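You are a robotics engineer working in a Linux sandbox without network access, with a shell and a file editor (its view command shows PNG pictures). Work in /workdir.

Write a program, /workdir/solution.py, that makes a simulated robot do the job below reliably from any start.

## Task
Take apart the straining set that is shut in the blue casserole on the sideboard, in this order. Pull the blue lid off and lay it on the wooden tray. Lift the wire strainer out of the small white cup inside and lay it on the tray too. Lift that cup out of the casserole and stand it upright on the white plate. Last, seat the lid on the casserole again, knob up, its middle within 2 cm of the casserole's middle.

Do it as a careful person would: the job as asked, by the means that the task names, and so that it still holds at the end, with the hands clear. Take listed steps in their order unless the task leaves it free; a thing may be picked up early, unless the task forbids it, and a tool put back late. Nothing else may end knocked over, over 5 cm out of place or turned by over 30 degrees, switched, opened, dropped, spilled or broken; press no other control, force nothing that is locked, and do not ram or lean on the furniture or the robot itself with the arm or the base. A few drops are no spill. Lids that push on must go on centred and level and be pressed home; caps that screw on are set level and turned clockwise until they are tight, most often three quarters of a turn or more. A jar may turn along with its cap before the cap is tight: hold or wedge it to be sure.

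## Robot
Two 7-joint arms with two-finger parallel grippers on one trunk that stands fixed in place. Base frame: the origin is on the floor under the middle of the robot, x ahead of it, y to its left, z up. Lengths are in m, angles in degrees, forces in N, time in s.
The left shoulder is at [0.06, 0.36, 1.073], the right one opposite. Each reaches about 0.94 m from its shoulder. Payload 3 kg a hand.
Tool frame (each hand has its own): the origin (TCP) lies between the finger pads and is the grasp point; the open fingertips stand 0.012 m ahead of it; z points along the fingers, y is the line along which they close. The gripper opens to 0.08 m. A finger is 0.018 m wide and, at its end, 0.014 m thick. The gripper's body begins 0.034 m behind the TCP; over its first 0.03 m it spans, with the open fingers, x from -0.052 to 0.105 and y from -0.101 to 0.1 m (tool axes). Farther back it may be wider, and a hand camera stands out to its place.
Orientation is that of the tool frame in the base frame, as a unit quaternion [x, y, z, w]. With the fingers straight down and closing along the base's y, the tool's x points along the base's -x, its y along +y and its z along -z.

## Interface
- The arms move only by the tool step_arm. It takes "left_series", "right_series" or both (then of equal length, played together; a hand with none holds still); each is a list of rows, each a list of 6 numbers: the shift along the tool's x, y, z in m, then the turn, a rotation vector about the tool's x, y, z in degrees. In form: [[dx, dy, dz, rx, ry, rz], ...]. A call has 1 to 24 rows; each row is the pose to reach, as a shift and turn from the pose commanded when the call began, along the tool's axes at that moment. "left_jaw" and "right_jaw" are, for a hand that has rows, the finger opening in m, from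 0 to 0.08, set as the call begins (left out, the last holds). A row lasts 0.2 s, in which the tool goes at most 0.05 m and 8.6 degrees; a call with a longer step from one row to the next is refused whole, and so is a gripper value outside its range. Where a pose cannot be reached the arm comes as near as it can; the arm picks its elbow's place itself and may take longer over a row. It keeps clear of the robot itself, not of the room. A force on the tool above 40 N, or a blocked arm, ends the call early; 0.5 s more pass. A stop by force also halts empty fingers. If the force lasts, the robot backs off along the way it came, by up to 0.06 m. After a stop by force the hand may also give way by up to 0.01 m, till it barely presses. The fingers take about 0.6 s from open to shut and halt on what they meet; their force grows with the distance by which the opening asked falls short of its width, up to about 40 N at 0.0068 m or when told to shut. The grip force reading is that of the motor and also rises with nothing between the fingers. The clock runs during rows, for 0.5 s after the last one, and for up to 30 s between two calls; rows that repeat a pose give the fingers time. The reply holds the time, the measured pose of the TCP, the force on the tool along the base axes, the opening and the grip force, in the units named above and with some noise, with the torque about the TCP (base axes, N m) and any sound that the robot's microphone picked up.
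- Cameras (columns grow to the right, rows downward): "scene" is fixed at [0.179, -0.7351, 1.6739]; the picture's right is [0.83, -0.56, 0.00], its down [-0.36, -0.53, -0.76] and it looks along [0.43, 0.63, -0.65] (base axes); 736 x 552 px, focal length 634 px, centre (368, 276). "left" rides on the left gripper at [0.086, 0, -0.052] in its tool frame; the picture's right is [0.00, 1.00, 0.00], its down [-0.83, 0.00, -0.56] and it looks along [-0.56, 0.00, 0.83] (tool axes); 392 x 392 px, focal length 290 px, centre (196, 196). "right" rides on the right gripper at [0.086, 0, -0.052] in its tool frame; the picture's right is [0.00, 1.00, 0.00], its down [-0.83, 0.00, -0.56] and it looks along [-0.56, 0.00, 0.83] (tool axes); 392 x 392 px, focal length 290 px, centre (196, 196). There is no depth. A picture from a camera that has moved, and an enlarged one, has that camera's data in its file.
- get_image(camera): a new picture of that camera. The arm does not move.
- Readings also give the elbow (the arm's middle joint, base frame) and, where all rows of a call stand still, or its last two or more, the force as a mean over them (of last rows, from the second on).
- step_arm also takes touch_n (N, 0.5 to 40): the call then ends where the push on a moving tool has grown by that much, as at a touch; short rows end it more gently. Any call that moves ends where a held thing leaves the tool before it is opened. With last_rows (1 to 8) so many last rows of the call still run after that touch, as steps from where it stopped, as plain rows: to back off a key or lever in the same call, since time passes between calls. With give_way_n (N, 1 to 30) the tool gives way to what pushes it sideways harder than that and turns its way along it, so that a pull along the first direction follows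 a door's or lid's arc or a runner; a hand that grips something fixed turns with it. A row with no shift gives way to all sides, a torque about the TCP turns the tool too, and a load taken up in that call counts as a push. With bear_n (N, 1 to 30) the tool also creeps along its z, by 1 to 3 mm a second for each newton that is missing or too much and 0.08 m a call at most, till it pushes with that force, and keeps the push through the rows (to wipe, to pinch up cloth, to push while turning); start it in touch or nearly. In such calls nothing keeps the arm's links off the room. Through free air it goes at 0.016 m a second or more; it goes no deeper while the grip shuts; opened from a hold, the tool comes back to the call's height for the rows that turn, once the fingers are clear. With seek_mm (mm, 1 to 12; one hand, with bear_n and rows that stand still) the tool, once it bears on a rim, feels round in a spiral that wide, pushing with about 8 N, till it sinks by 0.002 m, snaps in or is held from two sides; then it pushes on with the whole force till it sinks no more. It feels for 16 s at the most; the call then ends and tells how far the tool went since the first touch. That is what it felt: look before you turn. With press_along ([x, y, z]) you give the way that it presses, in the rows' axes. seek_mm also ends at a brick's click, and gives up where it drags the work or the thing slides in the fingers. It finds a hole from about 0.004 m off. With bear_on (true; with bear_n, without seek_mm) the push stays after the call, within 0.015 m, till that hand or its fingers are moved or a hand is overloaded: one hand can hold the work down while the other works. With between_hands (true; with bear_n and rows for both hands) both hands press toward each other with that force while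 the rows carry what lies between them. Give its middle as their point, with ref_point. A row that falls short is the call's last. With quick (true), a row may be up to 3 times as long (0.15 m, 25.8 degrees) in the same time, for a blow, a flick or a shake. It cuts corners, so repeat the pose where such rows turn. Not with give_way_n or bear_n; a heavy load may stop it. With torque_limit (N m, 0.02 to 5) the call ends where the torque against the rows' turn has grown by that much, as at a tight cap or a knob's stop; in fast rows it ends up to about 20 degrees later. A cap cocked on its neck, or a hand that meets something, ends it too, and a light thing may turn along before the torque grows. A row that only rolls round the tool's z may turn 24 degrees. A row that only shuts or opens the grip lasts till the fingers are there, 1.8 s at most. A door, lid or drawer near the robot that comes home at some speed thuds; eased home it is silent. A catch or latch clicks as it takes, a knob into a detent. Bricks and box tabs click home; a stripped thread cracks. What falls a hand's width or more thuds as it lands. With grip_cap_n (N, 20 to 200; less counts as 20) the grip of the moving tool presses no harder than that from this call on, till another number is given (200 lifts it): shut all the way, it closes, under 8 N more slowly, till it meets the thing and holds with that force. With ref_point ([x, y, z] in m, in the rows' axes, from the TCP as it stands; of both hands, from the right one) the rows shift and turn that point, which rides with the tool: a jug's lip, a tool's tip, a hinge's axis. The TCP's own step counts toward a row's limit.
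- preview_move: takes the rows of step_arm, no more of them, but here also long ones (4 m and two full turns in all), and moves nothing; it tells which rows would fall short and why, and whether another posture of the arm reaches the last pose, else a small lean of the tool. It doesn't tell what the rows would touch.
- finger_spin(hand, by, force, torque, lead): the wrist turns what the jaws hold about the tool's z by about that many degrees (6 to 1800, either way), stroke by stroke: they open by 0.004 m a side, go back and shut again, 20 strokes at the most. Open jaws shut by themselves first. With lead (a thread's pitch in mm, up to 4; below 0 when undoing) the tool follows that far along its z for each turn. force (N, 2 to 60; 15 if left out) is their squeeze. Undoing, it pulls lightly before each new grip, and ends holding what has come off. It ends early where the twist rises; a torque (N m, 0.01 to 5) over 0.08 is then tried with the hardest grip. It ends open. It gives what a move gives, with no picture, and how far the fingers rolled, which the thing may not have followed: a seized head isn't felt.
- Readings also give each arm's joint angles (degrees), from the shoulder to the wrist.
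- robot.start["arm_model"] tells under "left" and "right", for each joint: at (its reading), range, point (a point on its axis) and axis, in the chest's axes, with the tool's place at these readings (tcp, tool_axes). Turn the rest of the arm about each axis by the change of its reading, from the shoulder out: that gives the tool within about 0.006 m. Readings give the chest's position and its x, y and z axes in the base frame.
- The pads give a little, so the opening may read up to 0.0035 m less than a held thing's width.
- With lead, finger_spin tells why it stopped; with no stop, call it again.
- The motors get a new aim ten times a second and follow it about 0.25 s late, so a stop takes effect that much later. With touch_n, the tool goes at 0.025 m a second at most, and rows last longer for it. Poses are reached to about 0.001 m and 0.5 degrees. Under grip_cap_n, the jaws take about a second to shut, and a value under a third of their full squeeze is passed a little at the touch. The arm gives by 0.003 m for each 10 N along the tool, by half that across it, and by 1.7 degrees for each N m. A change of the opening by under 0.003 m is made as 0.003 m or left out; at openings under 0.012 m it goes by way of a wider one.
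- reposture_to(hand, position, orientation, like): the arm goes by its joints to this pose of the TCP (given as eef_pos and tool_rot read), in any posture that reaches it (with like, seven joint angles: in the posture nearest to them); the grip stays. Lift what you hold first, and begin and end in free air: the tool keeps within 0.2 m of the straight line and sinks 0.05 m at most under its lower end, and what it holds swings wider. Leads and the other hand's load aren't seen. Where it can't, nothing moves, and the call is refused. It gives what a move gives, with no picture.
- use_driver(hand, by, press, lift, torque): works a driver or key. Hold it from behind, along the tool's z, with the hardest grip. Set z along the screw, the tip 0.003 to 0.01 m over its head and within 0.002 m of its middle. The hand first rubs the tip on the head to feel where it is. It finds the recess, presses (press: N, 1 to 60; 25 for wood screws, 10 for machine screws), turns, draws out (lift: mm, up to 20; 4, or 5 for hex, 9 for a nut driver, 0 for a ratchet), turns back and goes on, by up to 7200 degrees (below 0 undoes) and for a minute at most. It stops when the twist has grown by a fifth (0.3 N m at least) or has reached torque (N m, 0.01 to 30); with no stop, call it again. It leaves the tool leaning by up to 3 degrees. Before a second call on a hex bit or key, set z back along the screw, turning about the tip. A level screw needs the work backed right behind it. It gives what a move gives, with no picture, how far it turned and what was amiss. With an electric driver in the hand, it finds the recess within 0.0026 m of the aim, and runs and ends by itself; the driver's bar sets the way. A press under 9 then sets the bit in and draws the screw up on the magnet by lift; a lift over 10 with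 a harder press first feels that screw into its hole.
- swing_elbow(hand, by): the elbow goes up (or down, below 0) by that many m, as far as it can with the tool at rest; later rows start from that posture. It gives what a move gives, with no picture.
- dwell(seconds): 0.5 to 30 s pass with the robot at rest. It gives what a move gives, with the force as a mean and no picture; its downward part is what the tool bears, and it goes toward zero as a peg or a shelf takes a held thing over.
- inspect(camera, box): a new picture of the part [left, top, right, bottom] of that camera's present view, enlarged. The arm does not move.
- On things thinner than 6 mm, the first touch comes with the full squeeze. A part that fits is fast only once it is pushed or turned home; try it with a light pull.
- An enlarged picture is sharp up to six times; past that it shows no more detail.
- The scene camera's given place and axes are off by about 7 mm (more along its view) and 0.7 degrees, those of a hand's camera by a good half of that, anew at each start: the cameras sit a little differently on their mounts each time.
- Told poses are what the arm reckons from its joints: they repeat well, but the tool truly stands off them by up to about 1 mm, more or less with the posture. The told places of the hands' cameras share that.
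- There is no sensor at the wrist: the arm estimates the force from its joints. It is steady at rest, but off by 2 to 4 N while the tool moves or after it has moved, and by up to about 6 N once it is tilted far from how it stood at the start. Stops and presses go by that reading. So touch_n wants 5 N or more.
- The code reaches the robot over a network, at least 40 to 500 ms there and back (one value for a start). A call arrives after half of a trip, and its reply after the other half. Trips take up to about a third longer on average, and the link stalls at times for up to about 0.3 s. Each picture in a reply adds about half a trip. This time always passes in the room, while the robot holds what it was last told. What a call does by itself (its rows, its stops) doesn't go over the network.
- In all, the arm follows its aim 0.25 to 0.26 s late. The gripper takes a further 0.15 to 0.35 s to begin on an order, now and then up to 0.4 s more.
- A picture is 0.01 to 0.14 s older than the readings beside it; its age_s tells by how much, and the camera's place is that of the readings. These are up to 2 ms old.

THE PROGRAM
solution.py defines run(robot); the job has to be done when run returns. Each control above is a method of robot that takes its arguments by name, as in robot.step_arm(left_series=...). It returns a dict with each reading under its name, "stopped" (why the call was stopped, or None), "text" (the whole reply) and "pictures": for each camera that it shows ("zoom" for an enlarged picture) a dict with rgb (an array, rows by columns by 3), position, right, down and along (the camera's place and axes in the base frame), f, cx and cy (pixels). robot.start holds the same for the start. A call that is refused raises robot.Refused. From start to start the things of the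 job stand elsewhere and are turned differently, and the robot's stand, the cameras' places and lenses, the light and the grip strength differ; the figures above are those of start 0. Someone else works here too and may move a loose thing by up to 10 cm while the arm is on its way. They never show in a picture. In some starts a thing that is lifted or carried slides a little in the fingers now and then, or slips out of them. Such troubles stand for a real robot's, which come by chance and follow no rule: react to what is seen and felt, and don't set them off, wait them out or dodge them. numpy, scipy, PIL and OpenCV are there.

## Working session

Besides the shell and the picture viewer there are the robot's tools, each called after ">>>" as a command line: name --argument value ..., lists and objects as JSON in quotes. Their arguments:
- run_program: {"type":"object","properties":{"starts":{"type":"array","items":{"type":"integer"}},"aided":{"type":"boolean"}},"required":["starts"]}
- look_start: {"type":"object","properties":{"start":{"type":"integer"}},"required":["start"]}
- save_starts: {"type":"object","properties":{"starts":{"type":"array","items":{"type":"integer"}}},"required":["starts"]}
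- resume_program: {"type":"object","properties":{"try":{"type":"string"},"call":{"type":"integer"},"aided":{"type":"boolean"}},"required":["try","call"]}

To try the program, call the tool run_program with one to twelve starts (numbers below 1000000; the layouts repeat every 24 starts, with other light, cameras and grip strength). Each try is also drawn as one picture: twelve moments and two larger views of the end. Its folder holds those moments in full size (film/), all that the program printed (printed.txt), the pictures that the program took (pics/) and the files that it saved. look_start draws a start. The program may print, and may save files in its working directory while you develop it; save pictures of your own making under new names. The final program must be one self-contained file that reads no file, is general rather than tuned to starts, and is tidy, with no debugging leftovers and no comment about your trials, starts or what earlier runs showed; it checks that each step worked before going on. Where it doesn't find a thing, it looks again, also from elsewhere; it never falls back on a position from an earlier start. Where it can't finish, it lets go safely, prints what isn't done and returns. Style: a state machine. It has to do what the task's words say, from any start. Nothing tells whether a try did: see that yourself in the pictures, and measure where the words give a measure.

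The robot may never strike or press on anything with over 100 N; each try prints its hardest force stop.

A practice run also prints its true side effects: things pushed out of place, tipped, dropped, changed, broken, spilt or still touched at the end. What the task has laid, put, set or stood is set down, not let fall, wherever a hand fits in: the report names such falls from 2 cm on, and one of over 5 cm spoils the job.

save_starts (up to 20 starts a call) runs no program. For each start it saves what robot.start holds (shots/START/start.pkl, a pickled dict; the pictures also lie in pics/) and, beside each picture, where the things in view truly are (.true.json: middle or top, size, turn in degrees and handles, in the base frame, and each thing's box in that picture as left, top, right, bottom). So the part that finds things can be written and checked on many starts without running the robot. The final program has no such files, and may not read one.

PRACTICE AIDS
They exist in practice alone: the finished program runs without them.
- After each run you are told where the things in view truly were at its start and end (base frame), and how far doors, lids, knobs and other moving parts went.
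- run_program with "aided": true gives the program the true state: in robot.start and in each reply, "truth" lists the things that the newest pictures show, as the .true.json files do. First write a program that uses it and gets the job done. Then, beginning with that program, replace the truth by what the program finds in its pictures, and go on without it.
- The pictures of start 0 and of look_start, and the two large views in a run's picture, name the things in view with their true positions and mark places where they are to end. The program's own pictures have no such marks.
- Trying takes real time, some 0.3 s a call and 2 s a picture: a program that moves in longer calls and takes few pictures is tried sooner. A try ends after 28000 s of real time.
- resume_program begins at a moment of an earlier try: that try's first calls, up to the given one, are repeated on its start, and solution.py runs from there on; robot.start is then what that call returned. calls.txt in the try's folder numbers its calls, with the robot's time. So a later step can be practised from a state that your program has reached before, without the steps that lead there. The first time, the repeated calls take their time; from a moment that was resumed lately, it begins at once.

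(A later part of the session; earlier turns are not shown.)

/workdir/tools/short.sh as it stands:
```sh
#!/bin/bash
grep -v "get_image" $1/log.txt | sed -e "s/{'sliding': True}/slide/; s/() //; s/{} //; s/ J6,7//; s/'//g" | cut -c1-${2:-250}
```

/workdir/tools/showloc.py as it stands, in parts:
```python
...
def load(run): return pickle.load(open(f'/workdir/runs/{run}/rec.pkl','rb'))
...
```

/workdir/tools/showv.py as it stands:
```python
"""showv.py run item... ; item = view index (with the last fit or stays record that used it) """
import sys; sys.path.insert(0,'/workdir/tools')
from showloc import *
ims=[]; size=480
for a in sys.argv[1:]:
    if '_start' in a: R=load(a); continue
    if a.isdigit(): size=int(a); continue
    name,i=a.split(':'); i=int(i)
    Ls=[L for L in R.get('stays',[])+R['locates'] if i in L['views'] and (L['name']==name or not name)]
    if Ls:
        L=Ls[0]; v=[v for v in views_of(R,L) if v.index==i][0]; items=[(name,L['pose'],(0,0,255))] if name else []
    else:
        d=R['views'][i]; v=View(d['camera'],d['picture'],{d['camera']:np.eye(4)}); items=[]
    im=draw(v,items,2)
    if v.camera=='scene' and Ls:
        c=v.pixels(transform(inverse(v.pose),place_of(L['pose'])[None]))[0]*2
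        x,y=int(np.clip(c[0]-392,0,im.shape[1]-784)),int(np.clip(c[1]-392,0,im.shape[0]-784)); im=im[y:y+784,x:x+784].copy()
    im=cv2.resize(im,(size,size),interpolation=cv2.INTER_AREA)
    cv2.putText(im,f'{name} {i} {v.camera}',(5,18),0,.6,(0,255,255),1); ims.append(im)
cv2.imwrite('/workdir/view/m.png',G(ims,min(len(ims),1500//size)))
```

```bash
cd /workdir && for s in 13 14 15 16 17; do echo "--- $s"; tools/short.sh runs/014_start$s 215 | grep -E "INJECT s|LOCATE (strainer|cup) views \[[0-9]+, [0-9]+|plan |TROUBLE|right_jaw: 0.0}|left_jaw: 0.0}" | tail -n +3 | sed 's/ score.* true/ true/; s/views \[\([0-9]*\)[^r]*r 0.../\1/; s/ F \[.* w / w /' | cut -c1-170 | head -24; done
```

```text
--- 13
  LOCATE strainer 31 -> ok [0.5642 -0.2651 0.9074 | 90.0 21.6 -6.9] true [0.565, -0.22, 0.89] [0.854, 0.925] tilt 8 err -0.8 -45.1 3.8s
  LOCATE cup 31 slide -> ok [0.5631 -0.2236 0.8720 | 0.0 0.0 0.0] true [0.565, -0.224, 0.849] [0.826, 0.872] tilt 0 err -1.9 0.4 0.2s
  plan right cost 3.1 hold [0.0580 0.0000 0.0030 | 172.5 16.4 154.9] grasp [0.5639 -0.2100 0.8888 | -95.3 -4.3 164.1] release [0.4939 -0.6368 0.8619 | -170.5 9.5 155.8] r
  #79 t131.4 right rows 5 {right_jaw: 0.0} pos [0.564, -0.2101, 0.8888] w 0.0167 g 36 [58.5, -62.6] 
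  INJECT slip at [0.5647 -0.2100 0.9475 | -95.2 -4.2 164.1]
  #82 t136.9 right rows 4 {right_jaw: 0.0} pos [0.5646, -0.21, 0.9474] w 0.0000 g 28 [65.6, -64.4] 
!! TROUBLE grasp Trouble(INJECTED slip)
  LOCATE strainer 38 -> ok [0.5641 -0.2641 0.9081 | 91.4 22.2 -6.1] true [0.564, -0.219, 0.889] [0.853, 0.925] tilt 8 err 0.1 -45.1 3.5s
  LOCATE cup 38 slide -> ok [0.5633 -0.2242 0.8720 | 0.0 0.0 0.0] true [0.565, -0.224, 0.849] [0.826, 0.872] tilt 0 err -1.7 -0.2 0.2s
  plan right cost 3.3 hold [0.0580 0.0000 0.0030 | 174.3 10.6 151.5] grasp [0.5624 -0.2093 0.8890 | -93.1 -11.0 159.4] release [0.5030 -0.5510 0.8619 | -118.7 3.6 152.2] 
  #103 t177.9 right rows 5 {right_jaw: 0.0} pos [0.5625, -0.2095, 0.8887] w 0.0163 g 36 [68.4, -58.4] 
  LOCATE strainer 49 -> ok [0.4833 -0.5989 0.8628 | 67.7 12.4 -3.6] true [0.501, -0.556, 0.853] [0.827, 0.878] tilt 3 err -17.7 -42.9 6.9s
  LOCATE cup 52 -> ok [0.5642 -0.2227 0.8705 | 0.0 1.3 -1.0] true [0.565, -0.224, 0.849] [0.826, 0.872] tilt 0 err -0.8 1.3 0.3s
  plan right cost 2.5 hold [0.0000 0.0425 -0.0070 | -0.0 -12.0 180.0] grasp [0.6044 -0.2360 0.8629 | -107.8 -13.4 179.1] release [0.5211 0.1729 0.8630 | 170.0 -12.0 180.0
!! TROUBLE grasp Trouble(the hand met something on its way to the cup)
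  LOCATE cup 57 -> ok [0.6155 -0.2683 0.8714 | -0.1 -0.5 -0.2] true [0.615, -0.267, 0.849] [0.826, 0.872] tilt 0 err 0.5 -1.3 0.4s
  plan right cost 2.2 hold [0.0000 0.0425 -0.0070 | 180.0 -12.0 180.0] grasp [0.5984 -0.2295 0.8642 | -156.1 -11.6 -179.6] release [0.5272 0.1713 0.8630 | -0.0 -12.0 180.
  #161 t280.4 right rows 5 {right_jaw: 0.0} pos [0.5982, -0.2296, 0.8654] w 0.0068 g 36 [50.8, -2.6] 
  INJECT slip at [0.5987 -0.2295 0.9142 | -155.8 -11.5 -179.8]
  #164 t285.8 right rows 4 {right_jaw: 0.0} pos [0.5988, -0.2295, 0.9141] w 0.0000 g 28 [56.9, -5.0] 
!! TROUBLE grasp Trouble(INJECTED slip)
  LOCATE cup 63 -> ok [0.6155 -0.2663 0.8702 | -0.1 -0.5 -0.4] true [0.614, -0.265, 0.849] [0.826, 0.872] tilt 0 err 1.5 -1.3 0.3s
  plan right cost 3.4 hold [0.0000 0.0425 -0.0070 | -0.0 -6.0 180.0] grasp [0.6156 -0.2239 0.8629 | -0.0 -6.5 179.6] release [0.5419 0.1738 0.8630 | -160.0 -6.0 -180.0] r
  #186 t326.8 right rows 5 {right_jaw: 0.0} pos [0.6162, -0.224, 0.8642] w 0.0068 g 36 [26.7, -156.7] 
--- 14
  LOCATE strainer 31 -> ok [0.6583 -0.1102 0.9034 | 91.5 20.5 -4.7] true [0.656, -0.066, 0.89] [0.854, 0.925] tilt 8 err 2.3 -44.2 3.3s
  LOCATE cup 31 slide -> ok [0.6558 -0.0684 0.8720 | 0.0 0.0 0.0] true [0.656, -0.07, 0.849] [0.826, 0.872] tilt 0 err -0.2 1.6 0.2s
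  plan right cost 3.1 hold [0.0580 0.0000 0.0030 | 172.5 16.4 154.9] grasp [0.6566 -0.0548 0.8859 | -94.4 -3.4 161.9] release [0.8166 -0.7153 0.8619 | 122.1 9.5 155.8] re
  #84 t153.8 right rows 5 {right_jaw: 0.0} pos [0.6567, -0.0552, 0.8855] w 0.0171 g 38 [77.9, -47.0] 
  INJECT slip at [0.6570 -0.0556 0.9502 | -94.4 -3.4 162.0]
  #87 t159.9 right rows 4 {right_jaw: 0.0} pos [0.6568, -0.0555, 0.9502] w 0.0000 g 30 [84.2, -47.6] 
!! TROUBLE grasp Trouble(INJECTED slip)
  LOCATE strainer 38 -> MISS [0.6721 -0.1965 0.8837 | 130.2 8.2 -95.1] true [0.664, -0.06, 0.888] [0.85, 0.927] tilt 9 err 8.1 -136.5 3.3s
  LOCATE strainer 41 -> MISS [0.6794 0.0373 0.8911 | -150.2 13.3 -75.6] true [0.664, -0.06, 0.888] [0.85, 0.927] tilt 9 err 15.4 97.3 14.7s
  LOCATE strainer 44 -> MISS [0.6564 -0.2006 0.8861 | 125.0 2.7 -91.8] true [0.664, -0.06, 0.888] [0.85, 0.927] tilt 9 err -7.6 -140.6 19.1s
  LOCATE strainer 47 -> ok [0.4454 -0.8013 0.8675 | 88.7 -4.6 -83.0] true [0.664, -0.06, 0.888] [0.85, 0.927] tilt 9 err -218.6 -741.3 16.1s
  LOCATE strainer 50 -> MISS [0.4398 -0.8022 0.8630 | 84.0 -6.8 -106.4] true [0.664, -0.06, 0.888] [0.85, 0.927] tilt 9 err -224.2 -742.2 0.2s
  LOCATE strainer 53 -> ok [0.7304 0.3779 0.8423 | 3.7 17.2 -77.4] true [0.664, -0.06, 0.888] [0.85, 0.927] tilt 9 err 66.4 437.9 15.4s
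  LOCATE strainer 56 -> ok [0.7645 0.3745 0.8286 | 5.6 7.1 -50.0] true [0.664, -0.06, 0.888] [0.85, 0.927] tilt 9 err 100.5 434.5 0.2s
!! TROUBLE look Trouble(no hand has room or reach to lay the strainer on the tray)
  LOCATE strainer 61 -> MISS [0.7651 0.3912 0.8165 | -80.8 -16.6 -22.4] true [0.664, -0.06, 0.888] [0.85, 0.927] tilt 9 err 101.1 451.2 3.3s
  LOCATE strainer 64 -> ok [0.7311 0.3790 0.8414 | 176.5 16.4 78.5] true [0.664, -0.06, 0.888] [0.85, 0.927] tilt 9 err 67.1 439.0 15.6s
  LOCATE strainer 67 -> ok [0.7591 0.3620 0.8485 | 174.1 8.8 55.5] true [0.664, -0.06, 0.888] [0.85, 0.927] tilt 9 err 95.1 422.0 0.2s
!! TROUBLE look Trouble(no hand has room or reach to lay the strainer on the tray)
  LOCATE strainer 72 -> ok [0.7463 0.3638 0.8533 | 171.4 15.5 60.1] true [0.664, -0.06, 0.888] [0.85, 0.927] tilt 9 err 82.3 423.8 3.3s
!! TROUBLE look Trouble(no hand has room or reach to lay the strainer on the tray)
  LOCATE strainer 77 -> MISS [0.7693 0.3869 0.8221 | -77.1 -7.4 -25.6] true [0.664, -0.06, 0.888] [0.85, 0.927] tilt 9 err 105.3 446.9 3.5s
  LOCATE strainer 80 -> ok [0.7327 0.3795 0.8395 | 177.0 14.4 78.5] true [0.664, -0.06, 0.888] [0.85, 0.927] tilt 9 err 68.7 439.5 16.0s
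  LOCATE strainer 83 -> ok [0.7565 0.3651 0.8438 | 174.7 7.4 55.2] true [0.664, -0.06, 0.888] [0.85, 0.927] tilt 9 err 92.5 425.1 0.2s
--- 15
  LOCATE strainer 31 -> ok [0.5157 -0.1186 0.9062 | 90.3 21.5 -7.4] true [0.515, -0.074, 0.89] [0.854, 0.925] tilt 8 err 0.7 -44.6 3.3s
  LOCATE cup 31 slide -> ok [0.5146 -0.0773 0.8720 | 0.0 0.0 0.0] true [0.515, -0.078, 0.849] [0.826, 0.872] tilt 0 err -0.4 0.7 0.2s
  plan right cost 5.5 hold [-0.0281 -0.0162 0.0000 | 120.9 -9.0 173.9] grasp [0.5319 -0.1439 0.9185 | -151.7 -13.2 -163.4] release [0.3771 -0.6512 0.8723 | 75.6 -15.4 -17
  #83 t152.4 right rows 5 {right_jaw: 0.0} pos [0.5321, -0.143, 0.92] w 0.0051 g 33 [61.4, 17.9] 
  INJECT slip at [0.5315 -0.1439 0.9707 | -152.0 -13.2 -163.5]
  #86 t158.0 right rows 4 {right_jaw: 0.0} pos [0.5316, -0.1438, 0.9707] w 0.0000 g 26 [66.9, 14.3] 
!! TROUBLE grasp Trouble(INJECTED slip)
  LOCATE strainer 38 -> ok [0.5169 -0.1252 0.9104 | 95.8 22.2 -9.7] true [0.514, -0.08, 0.89] [0.854, 0.926] tilt 7 err 2.9 -45.2 3.6s
  LOCATE cup 38 slide -> ok [0.5141 -0.0808 0.8720 | 0.0 0.0 0.0] true [0.515, -0.08, 0.849] [0.826, 0.872] tilt 0 err -0.9 -0.8 0.2s
  plan right cost 5.9 hold [0.0230 -0.0230 0.0000 | 45.0 -18.0 180.0] grasp [0.5371 -0.1003 0.9053 | 141.7 4.4 -171.0] release [0.4906 -0.7197 0.8608 | -170.0 -8.6 -170.7
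  #107 t204.4 right rows 5 {right_jaw: 0.0} pos [0.538, -0.1, 0.908] w 0.0053 g 33 [51.7, 84.8] 
  LOCATE strainer 49 -> ok [0.4873 -0.7429 0.8671 | 148.0 15.4 4.1] true [0.45, -0.718, 0.853] [0.827, 0.878] tilt 3 err 37.3 -24.9 3.4s
  LOCATE cup 52 -> ok [0.5145 -0.0809 0.8740 | -0.1 0.9 2.3] true [0.515, -0.08, 0.849] [0.826, 0.872] tilt 0 err -0.5 -0.9 0.3s
  plan left cost 2.4 hold [0.0000 0.0425 -0.0070 | 180.0 -12.0 180.0] grasp [0.5532 -0.0634 0.8671 | 113.9 -14.4 179.9] release [0.4789 0.2039 0.8630 | -110.0 -12.0 180.0
  #146 t282.5 left rows 5 {left_jaw: 0.0} pos [0.5529, -0.0628, 0.868] w 0.0051 g 33 [63.7, -25.2] 
  INJECT slip at [0.5530 -0.0636 0.9260 | 114.3 -14.6 -180.0]
  #149 t287.9 left rows 4 {left_jaw: 0.0} pos [0.5532, -0.0635, 0.9258] w 0.0000 g 26 [70.2, -24.5] 
!! TROUBLE grasp Trouble(INJECTED slip)
  LOCATE cup 58 -> ok [0.5165 -0.0786 0.8738 | 0.0 0.8 1.7] true [0.517, -0.078, 0.849] [0.826, 0.872] tilt 0 err -0.5 -0.6 0.3s
  plan right cost 2.2 hold [0.0000 0.0425 -0.0070 | -0.0 -6.0 180.0] grasp [0.5586 -0.0828 0.8661 | -95.9 -4.4 179.0] release [0.4922 0.1574 0.8630 | 140.0 -6.0 180.0] re
  #171 t330.7 right rows 5 {right_jaw: 0.0} pos [0.5583, -0.0823, 0.8675] w 0.0056 g 33 [46.6, -34.7] 
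  LOCATE cup 69 -> ok [0.5183 0.1892 0.8697 | 0.0 -0.7 -3.2] true [0.517, 0.189, 0.847] [0.824, 0.87] tilt 0 err 1.3 0.2 0.3s
  LOCATE cup 72 slide -> ok [0.5188 0.1871 0.8697 | 0.0 -0.7 -3.2] true [0.517, 0.189, 0.847] [0.824, 0.87] tilt 0 err 1.8 -1.9 0.1s
  plan right cost 0.0 hold [0.0000 0.0000 0.0400 | 180.0 0.0 180.0] grasp [0.5756 -0.5819 0.8777 | 158.6 -0.0 -179.9] release [0.5599 -0.0783 0.9735 | -150.0 0.0 -180.0] 
--- 16
  LOCATE strainer 31 -> ok [0.5149 -0.1577 0.9051 | 90.1 21.4 -10.9] true [0.515, -0.113, 0.89] [0.854, 0.925] tilt 8 err -0.1 -44.7 3.3s
  LOCATE cup 31 slide -> ok [0.5148 -0.1179 0.8720 | 0.0 0.0 0.0] true [0.515, -0.117, 0.849] [0.826, 0.872] tilt 0 err -0.2 -0.9 0.2s
  plan right cost 5.7 hold [0.0230 -0.0230 0.0000 | -135.9 9.0 173.9] grasp [0.5374 -0.1346 0.9008 | -43.4 -13.7 166.4] release [0.6838 -0.6486 0.8608 | 140.9 -0.5 164.9]
  #83 t143.5 right rows 5 {right_jaw: 0.0} pos [0.5377, -0.1338, 0.9052] w 0.0042 g 43 [55.9, -85.2] 
  INJECT slip at [0.5370 -0.1360 0.9658 | -43.7 -13.6 166.8]
  #86 t149.0 right rows 4 {right_jaw: 0.0} pos [0.5368, -0.1359, 0.9659] w 0.0000 g 33 [60.5, -90.4] 
!! TROUBLE grasp Trouble(INJECTED slip)
  LOCATE strainer 38 -> ok [0.5167 -0.1505 0.9069 | 92.0 23.0 -4.6] true [0.517, -0.106, 0.887] [0.849, 0.926] tilt 9 err -0.3 -44.5 3.3s
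  LOCATE cup 38 slide -> ok [0.5139 -0.1182 0.8720 | 0.0 0.0 0.0] true [0.515, -0.117, 0.849] [0.826, 0.872] tilt 0 err -1.1 -1.2 0.2s
  plan right cost 2.9 hold [0.0580 0.0000 0.0030 | 171.3 15.8 150.8] grasp [0.5146 -0.0960 0.8869 | -95.1 -6.3 158.5] release [0.7050 -0.7136 0.8619 | 109.1 8.9 151.9] re
  #108 t194.4 right rows 5 {right_jaw: 0.0} pos [0.5145, -0.0954, 0.8872] w 0.0031 g 43 [64.3, -51.7] 
!! TROUBLE grasp Trouble(the fingers did not shut well on the strainer)
  LOCATE strainer 45 -> ok [0.5146 -0.1490 0.9033 | 90.4 17.7 -63.0] true [0.516, -0.105, 0.891] [0.833, 0.948] tilt 62 err -1.4 -44.0 3.2s
  LOCATE cup 45 slide -> ok [0.5175 -0.1213 0.8720 | 0.0 0.0 0.0] true [0.518, -0.12, 0.849] [0.826, 0.872] tilt 0 err -0.5 -1.3 0.2s
  plan right cost 12.8 hold [-0.0281 -0.0162 0.0000 | 145.9 -25.9 131.9] grasp [0.5221 -0.1714 0.9256 | -127.7 0.7 -167.2] release [0.7046 -0.6574 0.8734 | -2.4 -33.9 144
  #129 t246.3 right rows 5 {right_jaw: 0.0} pos [0.5247, -0.1738, 0.9278] w 0.0101 g 43 [31.9, -5.6] 
  LOCATE strainer 56 -> ok [0.6880 -0.6882 0.8644 | -142.4 13.5 7.8] true [0.652, -0.717, 0.853] [0.827, 0.878] tilt 3 err 36.0 28.8 3.3s
  LOCATE cup 59 -> ok [0.5146 -0.1249 0.8737 | 0.0 1.0 2.2] true [0.516, -0.124, 0.849] [0.826, 0.872] tilt 0 err -1.4 -0.9 0.3s
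  plan left cost 2.4 hold [0.0000 0.0425 -0.0070 | 180.0 -12.0 180.0] grasp [0.5512 -0.1033 0.8669 | 120.1 -14.4 179.8] release [0.5814 0.2380 0.8630 | -90.0 -12.0 180.0]
  #172 t326.1 left rows 5 {left_jaw: 0.0} pos [0.5513, -0.1039, 0.8688] w 0.0059 g 43 [70.0, -21.4] 
  INJECT slip at [0.5509 -0.1035 0.9298 | 120.0 -14.7 179.2]
  #175 t331.6 left rows 4 {left_jaw: 0.0} pos [0.5509, -0.1034, 0.9296] w 0.0000 g 33 [75.2, -20.9] 
!! TROUBLE grasp Trouble(INJECTED slip)
  LOCATE cup 65 -> ok [0.5147 -0.1226 0.8746 | -0.0 1.1 2.4] true [0.516, -0.122, 0.849] [0.826, 0.872] tilt 0 err -1.3 -0.6 0.3s
--- 17
  LOCATE strainer 31 -> ok [0.6393 -0.1102 0.9056 | 90.6 20.4 -7.4] true [0.639, -0.066, 0.889] [0.854, 0.925] tilt 8 err 0.3 -44.2 3.6s
  LOCATE cup 31 slide -> ok [0.6400 -0.0704 0.8720 | 0.0 0.0 0.0] true [0.639, -0.07, 0.849] [0.826, 0.872] tilt 0 err 1.0 -0.4 0.2s
  plan right cost 5.5 hold [-0.0281 -0.0162 0.0000 | 120.9 -9.0 173.9] grasp [0.6557 -0.1357 0.9174 | -151.2 -12.6 -164.4] release [0.7450 -0.4130 0.8723 | 110.6 -15.4 -1
  #78 t129.8 right rows 5 {right_jaw: 0.0} pos [0.6557, -0.135, 0.9197] w 0.0053 g 30 [67.6, 7.9] 
  INJECT slip at [0.6556 -0.1356 0.9646 | -151.2 -12.8 -164.5]
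  #81 t134.6 right rows 4 {right_jaw: 0.0} pos [0.6552, -0.1355, 0.9647] w 0.0000 g 24 [72.0, 7.0] 
!! TROUBLE grasp Trouble(INJECTED slip)
  LOCATE strainer 38 -> ok [0.6379 -0.1050 0.9057 | 92.5 22.5 -3.3] true [0.637, -0.062, 0.888] [0.85, 0.925] tilt 9 err 0.9 -43.0 4.5s
  LOCATE cup 38 slide -> ok [0.6392 -0.0708 0.8720 | 0.0 0.0 0.0] true [0.639, -0.071, 0.849] [0.826, 0.872] tilt 0 err 0.2 0.2 0.2s
  plan right cost 5.7 hold [0.0163 -0.0281 0.0000 | -150.9 9.0 173.9] grasp [0.6653 -0.0881 0.9010 | -57.5 -12.3 165.7] release [0.7951 -0.4080 0.8623 | -179.3 -2.4 167.6
  #102 t172.9 right rows 5 {right_jaw: 0.0} pos [0.6654, -0.0874, 0.9036] w 0.0036 g 30 [74.5, -77.9] 
  LOCATE strainer 49 -> ok [0.7979 -0.3770 0.8639 | -32.5 12.5 4.0] true [0.836, -0.403, 0.853] [0.827, 0.878] tilt 3 err -38.1 26.0 6.2s
  LOCATE cup 52 -> ok [0.6388 -0.0709 0.8732 | -0.0 0.5 1.3] true [0.639, -0.071, 0.849] [0.826, 0.872] tilt 0 err -0.2 0.1 0.3s
  plan left cost 3.1 hold [0.0000 0.0425 -0.0070 | 180.0 12.0 180.0] grasp [0.6792 -0.0839 0.8656 | 72.1 10.9 -179.1] release [0.6633 0.3111 0.8630 | -130.0 12.0 -180.0] 
  #138 t242.0 left rows 5 {left_jaw: 0.0} pos [0.6792, -0.0832, 0.8663] w 0.0062 g 30 [56.5, -83.2] 
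  INJECT slip at [0.6790 -0.0839 0.9203 | 72.1 10.8 -179.2]
  #141 t247.1 left rows 4 {left_jaw: 0.0} pos [0.6789, -0.084, 0.9202] w 0.0000 g 23 [60.8, -81.5] 
!! TROUBLE grasp Trouble(INJECTED slip)
  LOCATE cup 58 -> ok [0.6399 -0.0720 0.8741 | -0.0 0.7 1.6] true [0.64, -0.072, 0.849] [0.826, 0.872] tilt 0 err -0.1 0.0 0.3s
  plan left cost 3.2 hold [0.0000 0.0425 -0.0070 | 180.0 -6.0 180.0] grasp [0.6803 -0.0587 0.8669 | 107.9 -7.8 -179.8] release [0.6556 0.2986 0.8630 | -110.0 -6.0 -180.0]
!! TROUBLE grasp Trouble(the hand met something on its way to the cup)
  LOCATE cup 63 -> ok [0.7012 -0.0863 0.8725 | 0.0 -0.4 -1.2] true [0.7, -0.087, 0.849] [0.826, 0.872] tilt 0 err 1.2 0.7 0.3s
!! TROUBLE look Trouble(no hand has room or reach to stand the cup on the plate)
  LOCATE cup 67 -> ok [0.7016 -0.0868 0.8717 | -0.0 0.0 -0.8] true [0.7, -0.087, 0.849] [0.826, 0.872] tilt 0 err 1.6 0.2 0.3s
```

```bash
cd /workdir && python3 tools/showv.py 490 014_start14 strainer:38 strainer:39 strainer:40 strainer:56 strainer:57 strainer:58 014_start16 cup:68 cup:69 014_start17 cup:61 && echo ok; grep -h "MOVED\|no longer\|met something" runs/00[6-9]*/log.txt runs/01*/log.txt | sort | uniq -c;  tools/short.sh runs/014_start17 200 | grep -B9 "met something"; tools/short.sh runs/014_start13 200 | grep -B9 "met something"
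```

```text
ok
      1   MOVED strainer
      4 !! TROUBLE carry Trouble('the casserole is no longer where it was')
      2 !! TROUBLE grasp Trouble('the cup is no longer where it was')
      2 !! TROUBLE grasp Trouble('the hand met something on its way to the cup')
      3 !! TROUBLE grasp Trouble('the hand met something on its way to the strainer')
      8 !! TROUBLE grasp Trouble('the lid is no longer where it was')
      2 !! TROUBLE grasp Trouble('the strainer is no longer where it was')
== GRASP stand the cup on the plate t=265
  #155 t267.4 right rows 3 pos [0.2952, -0.3178, 1.2517] F [-0.7, -0.6, 1.1] T [0.12, -0.14, 0.13] w 0.0797 g 0 [90.2, -60.0] 
  #156 t269.6 left rows 5 {left_jaw: 0.03} pos [0.5876, -0.0828, 1.0694] F [0.2, 0.3, 0.8] T [0.18, -0.11, 0.03] w 0.0302 g 0 [79.6, 44.6] 
  #157 t272.8 left rows 13 pos [0.6805, -0.0593, 1.0042] F [0.0, -0.8, 1.0] T [0.2, -0.01, 0.06] w 0.0302 g 0 [83.7, -39.3] 
  STAYS cup views [61] thought [0.6399 -0.0720 0.8741 | -0.0 0.7 1.6] sup 0.88 seen 1.00 drift 1.7
  LOCATE cup views [61] r 0.12 slide -> ok [0.6401 -0.0705 0.8741 | -0.0 0.7 1.6] score 0.78 sup 0.88 seen 1.00 true [0.64, -0.072, 0.849] [0.826, 0.872] tilt 0 err 0.1 1.5 0.1s
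  #159 t278.4 left rows 24 {touch_n: 7.0} pos [0.6806, -0.0593, 0.8881] F [-0.3, 0.7, 2.2] T [0.1, -0.17, 0.02] w 0.0302 g 0 [70.1, -39.5] 
  #160 t280.0 left rows 11 {touch_n: 7.0} pos [0.6806, -0.0591, 0.8854] F [0.1, -0.2, 2.6] T [0.18, -0.01, -0.06] w 0.0302 g 0 [70.0, -39.3] STOP row 5 (left hand): the force on the tool changed by as
  #161 t281.3 left rows 10 {touch_n: 7.0} pos [0.6805, -0.0593, 0.8855] F [0.9, 0.4, 1.6] T [0.17, 0.08, -0.04] w 0.0302 g 0 [69.9, -39.2] STOP row 4 (left hand): the force on the tool changed by as m
!! TROUBLE grasp Trouble(the hand met something on its way to the cup)
  #133 t232.0 left rows 7 pos [0.315, 0.3517, 1.2246] F [-2.3, -1.5, -0.9] T [0.06, -0.2, 0.02] w 0.0799 g 0 [93.8, -10.9] 
  #134 t234.2 right rows 5 {right_jaw: 0.03} pos [0.5416, -0.2711, 1.0685] F [-0.8, 0.3, -0.3] T [0.05, 0.01, 0.15] w 0.0299 g 0 [64.6, -52.1] 
  #135 t235.4 right rows 3 pos [0.6043, -0.2354, 1.005] F [-0.9, 1.0, 0.7] T [0.0, -0.09, 0.09] w 0.0299 g 0 [65.2, -47.2] 
  STAYS cup views [55] thought [0.5642 -0.2227 0.8705 | 0.0 1.3 -1.0] sup 0.77 seen 1.00 drift 1.2
  LOCATE cup views [55] r 0.12 slide -> ok [0.5646 -0.2222 0.8705 | 0.0 1.3 -1.0] score 0.77 sup 0.77 seen 1.00 true [0.565, -0.224, 0.849] [0.826, 0.872] tilt 0 err -0.4 1.8 0.1s
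  #137 t241.1 right rows 24 {touch_n: 7.0} pos [0.6043, -0.2363, 0.8876] F [0.5, 0.8, 0.8] T [-0.01, 0.11, 0.06] w 0.0299 g 0 [52.0, -40.1] 
  #138 t242.2 right rows 1 {touch_n: 7.0} pos [0.605, -0.2365, 0.8851] F [-0.4, 0.4, 0.1] T [0.06, 0.0, 0.18] w 0.0299 g 0 [52.1, -39.7] STOP row 1 (right hand): the force on the tool changed by as mu
  #139 t243.1 right rows 1 {touch_n: 7.0} pos [0.6046, -0.2353, 0.8846] F [-1.0, -0.6, 4.9] T [0.1, 0.03, 0.15] w 0.0299 g 0 [52.0, -39.5] 
  #140 t244.4 right rows 11 {touch_n: 7.0} pos [0.6047, -0.235, 0.8845] F [0.4, 0.3, 1.0] T [0.03, 0.09, 0.17] w 0.0299 g 0 [52.1, -39.6] STOP row 3 (right hand): the force on the tool changed by as m
!! TROUBLE grasp Trouble(the hand met something on its way to the cup)
```

View /workdir/view/m.png

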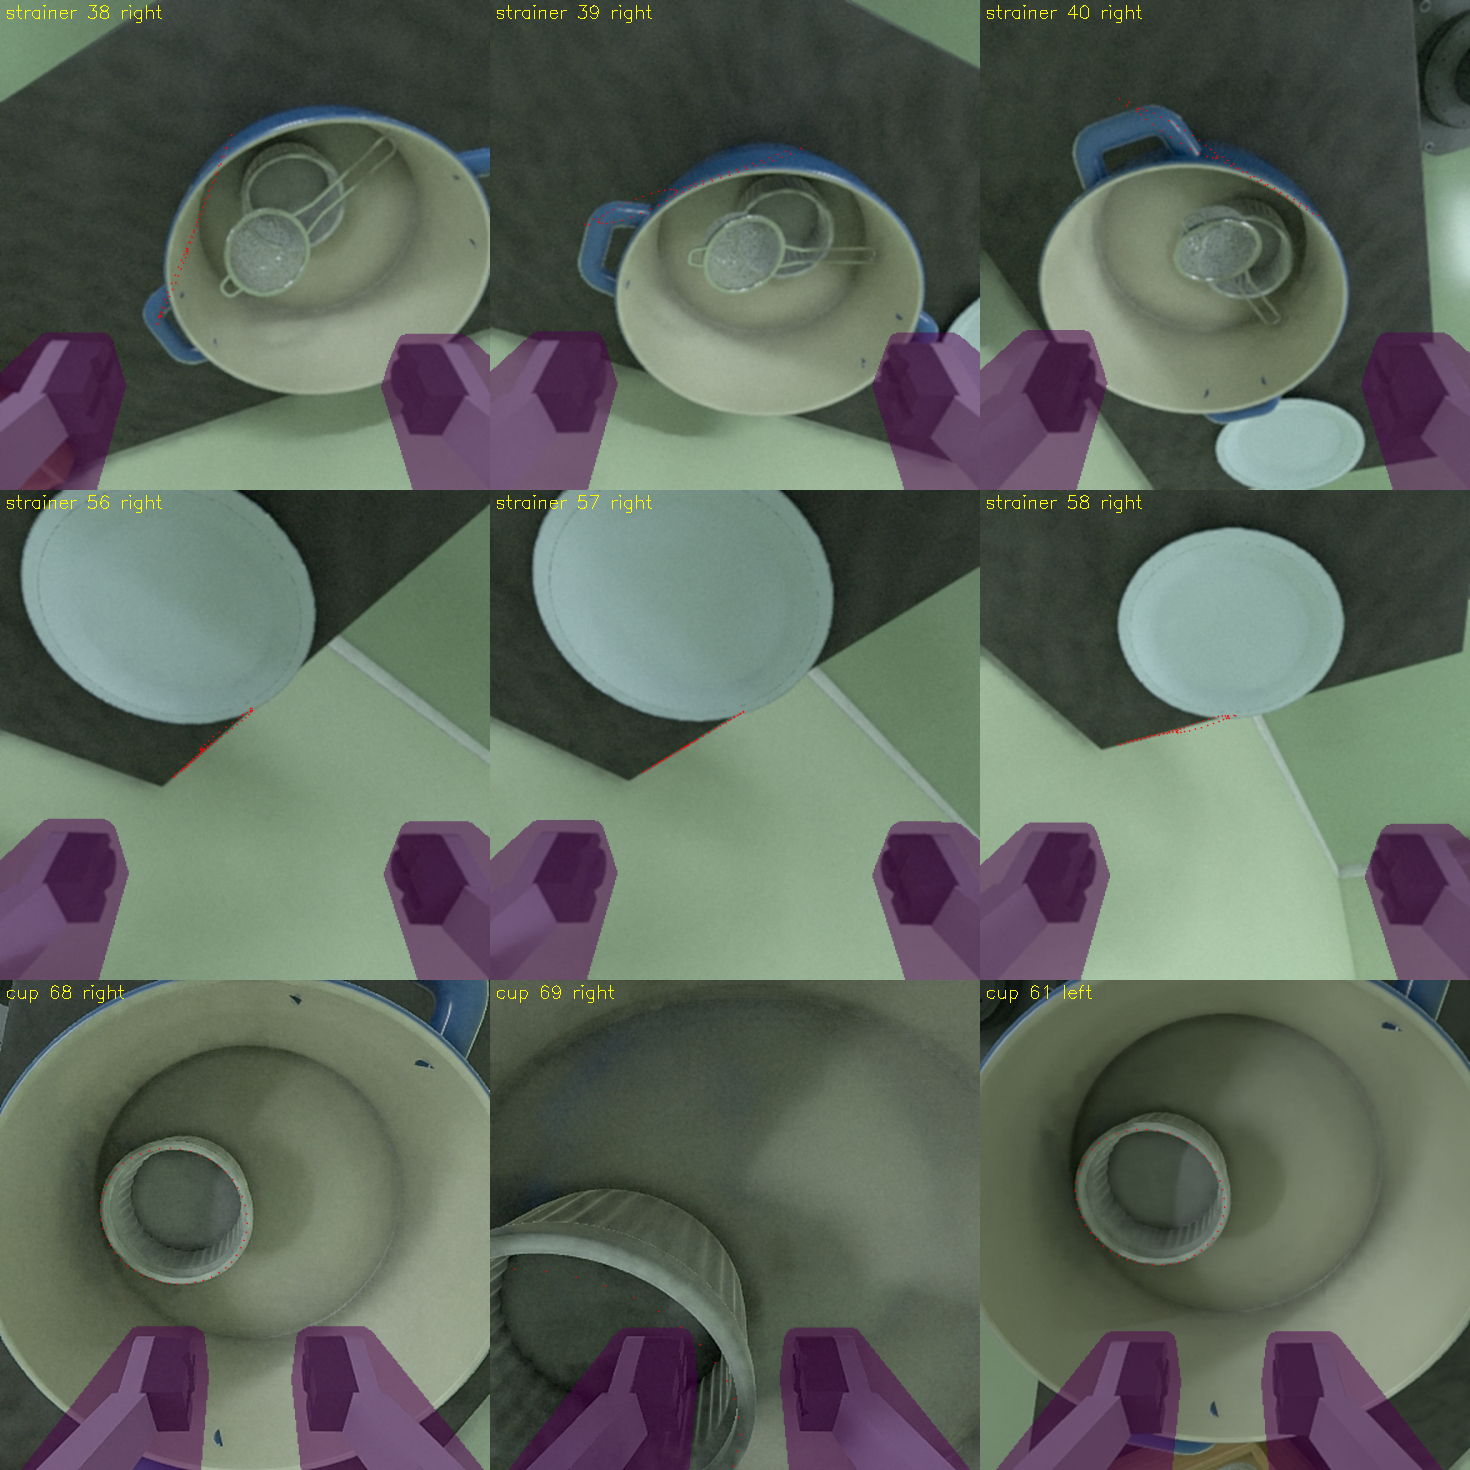

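```bash
cd /workdir && cat tools/t_relocate.py; for d in runs/013_start9 runs/014_start1[567]; do grep -E "plan .*hold \[-?0.0[0-3]|HELD strainer" $d/log.txt | grep -B1 HELD | sed 's/ grasp.*//' | cut -c1-170; done; tools/short.sh runs/014_start16 220 | grep -A1 "STAYS cup views \[\(69\|75\)"
```

```text
"""t_relocate.py name run... : redo the full-freedom locates of a thing"""
import sys,time; sys.path.insert(0,'/workdir/tools')
from showloc import *
TN={"lid":"casserole lid","strainer":"tea strainer","cup":"ramekin"}
name=sys.argv[1]
for run in sys.argv[2:]:
    R=load(run); n=0
    for L in R['locates']:
        if L['name']==name and not L['k'] and L['radius']==MOVED and n<2:
            V=views_of(R,L); t0=time.time(); n+=1
            p=locate(name,V,stances(name,place_of(L['guesses'][0])),MOVED); T=L['truth'].get(TN[name])
            if p is None: print(run,L['views'][0],'MISS'); continue
            e=Rotation.from_matrix(p[:3,:3]).as_euler('ZYX',degrees=True)
            print(run,L['views'][0],place_of(p).round(4),e.round(0),'sup %.2f'%support(SHAPES[name],p,V)[0],'true yaw',wrap(T['yaw']+180),'tilt',T['tilt'],'%.1fs'%(time.time()-t0))
  plan right cost 1.0 hold [0.0084 -0.0314 -0.0030 | -167.6 17.8 171.6]
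  HELD strainer thought [0.6590 -0.4313 1.0100 | -27.1 12.8 -0.2] true [0.699, -0.454, 0.996] [0.964, 1.028] 5 154.0
  HELD strainer thought [0.6599 -0.4316 0.8672 | -27.1 12.8 0.1] true [0.701, -0.454, 0.853] [0.827, 0.88] 2 152.0
  plan right cost 5.9 hold [0.0230 -0.0230 0.0000 | 45.0 -18.0 180.0]
  HELD strainer thought [0.4970 -0.7509 1.0104 | 147.2 13.0 -0.1] true [0.457, -0.725, 0.999] [0.951, 1.048] 16 -32.0
  HELD strainer thought [0.4974 -0.7504 0.8748 | 146.9 13.4 0.2] true [0.457, -0.725, 0.864] [0.817, 0.911] 15 -33.0
  plan right cost 12.8 hold [-0.0281 -0.0162 0.0000 | 145.9 -25.9 131.9]
  HELD strainer thought [0.6938 -0.6866 0.9971 | -142.2 13.2 -3.9] true [0.657, -0.713, 1.015] [0.957, 1.074] 22 35.0
  HELD strainer thought [0.6927 -0.6863 0.8658 | -142.3 12.7 -4.1] true [0.656, -0.713, 0.885] [0.825, 0.944] 22 35.0
  plan right cost 5.7 hold [0.0163 -0.0281 0.0000 | -150.9 9.0 173.9]
  HELD strainer thought [0.7941 -0.3750 1.0090 | -27.7 13.0 -0.0] true [0.835, -0.401, 0.998] [0.967, 1.029] 5 150.0
  HELD strainer thought [0.7941 -0.3752 0.8670 | -28.1 13.0 0.1] true [0.834, -0.402, 0.855] [0.824, 0.886] 4 148.0
  STAYS cup views [69] thought [0.5147 -0.1226 0.8746 | -0.0 1.1 2.4] sup 0.15 seen 0.27 drift 1.7
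  LOCATE cup views [69] r 0.12 slide -> ok [0.5106 -0.1164 0.8746 | -0.0 1.1 2.4] score 0.46 sup 0.62 seen 0.33 true [0.516, -0.122, 0.849] [0.826, 0.872] tilt 0 err -5.4 5.6 0.1s
--
  STAYS cup views [75] thought [0.5146 -0.1225 0.8739 | -0.0 0.9 2.0] sup 0.00 seen 0.27 drift 0.0
  LOCATE cup views [75] r 0.12 slide -> MISS [0.5241 -0.1374 0.8739 | -0.0 0.9 2.0] score 0.30 sup 0.62 seen 0.27 true [0.516, -0.122, 0.849] [0.826, 0.872] tilt 0 err 8.1 -15.4 0.1s
```

```bash
cd /workdir && cat > tools/events.py <<'EOF'
"""jumps in the true places of the things that the robot never carries, and of the cup inside the casserole"""
import sys,glob,pickle,numpy as np
for d in sorted(glob.glob('/workdir/runs/%s*_start*'%(sys.argv[1] if len(sys.argv)>1 else ''))):
    try: R=pickle.load(open(d+'/rec.pkl','rb'))
    except Exception as e: print(d[14:],'-'); continue
    last={}; out=[]
    for v in R['views']:
        for t in v.get('truth') or []:
            n=t['name']; c=np.array(t['centre'])
            if n in last:
                j=c-last[n]
                if np.hypot(*j[:2])>.012 and abs(j[2])<.012 and (n in('wooden tray','white plate','casserole') or np.hypot(*j[:2])<.11) and c[2]<.96: out.append('%s #%d %s'%(n,v['call'],np.round(j,3)))
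            last[n]=c
    print(d[14:],*out,sep=' | ')
EOF
python3 tools/events.py; ls runs | head -30 | tr '\n' ' '
```

```text
003_start6 -
004_start0 -
004_start1 -
004_start10 -
004_start2 -
004_start20 -
004_start21 -
004_start3 -
004_start4 -
004_start5 -
004_start7 -
004_start8 -
004_start9 -
005_start6 -
006_start1 -
006_start20 -
006_start4
007_start1
007_start20
007_start3
007_start4
008_start20
008_start4
008_start5
008_start6
008_start7
008_start8
009_start8 -
010_start6 -
011_start10
011_start11
011_start12 | tea strainer #145 [ 0.019  0.006 -0.004]
011_start9
012_start9
013_start9
014_start13 | ramekin #145 [ 0.05  -0.043  0.   ]
014_start14
014_start15
014_start16
014_start17 | ramekin #166 [ 0.06  -0.015  0.   ]
003_start6 004_start0 004_start1 004_start10 004_start2 004_start20 004_start21 004_start3 004_start4 004_start5 004_start7 004_start8 004_start9 005_start6 006_start1 006_start20 006_start4 007_start1 007_start20 007_start3 007_start4 008_start20 008_start4 008_start5 008_start6 008_start7 008_start8 009_start8 010_start6 011_start10 
```

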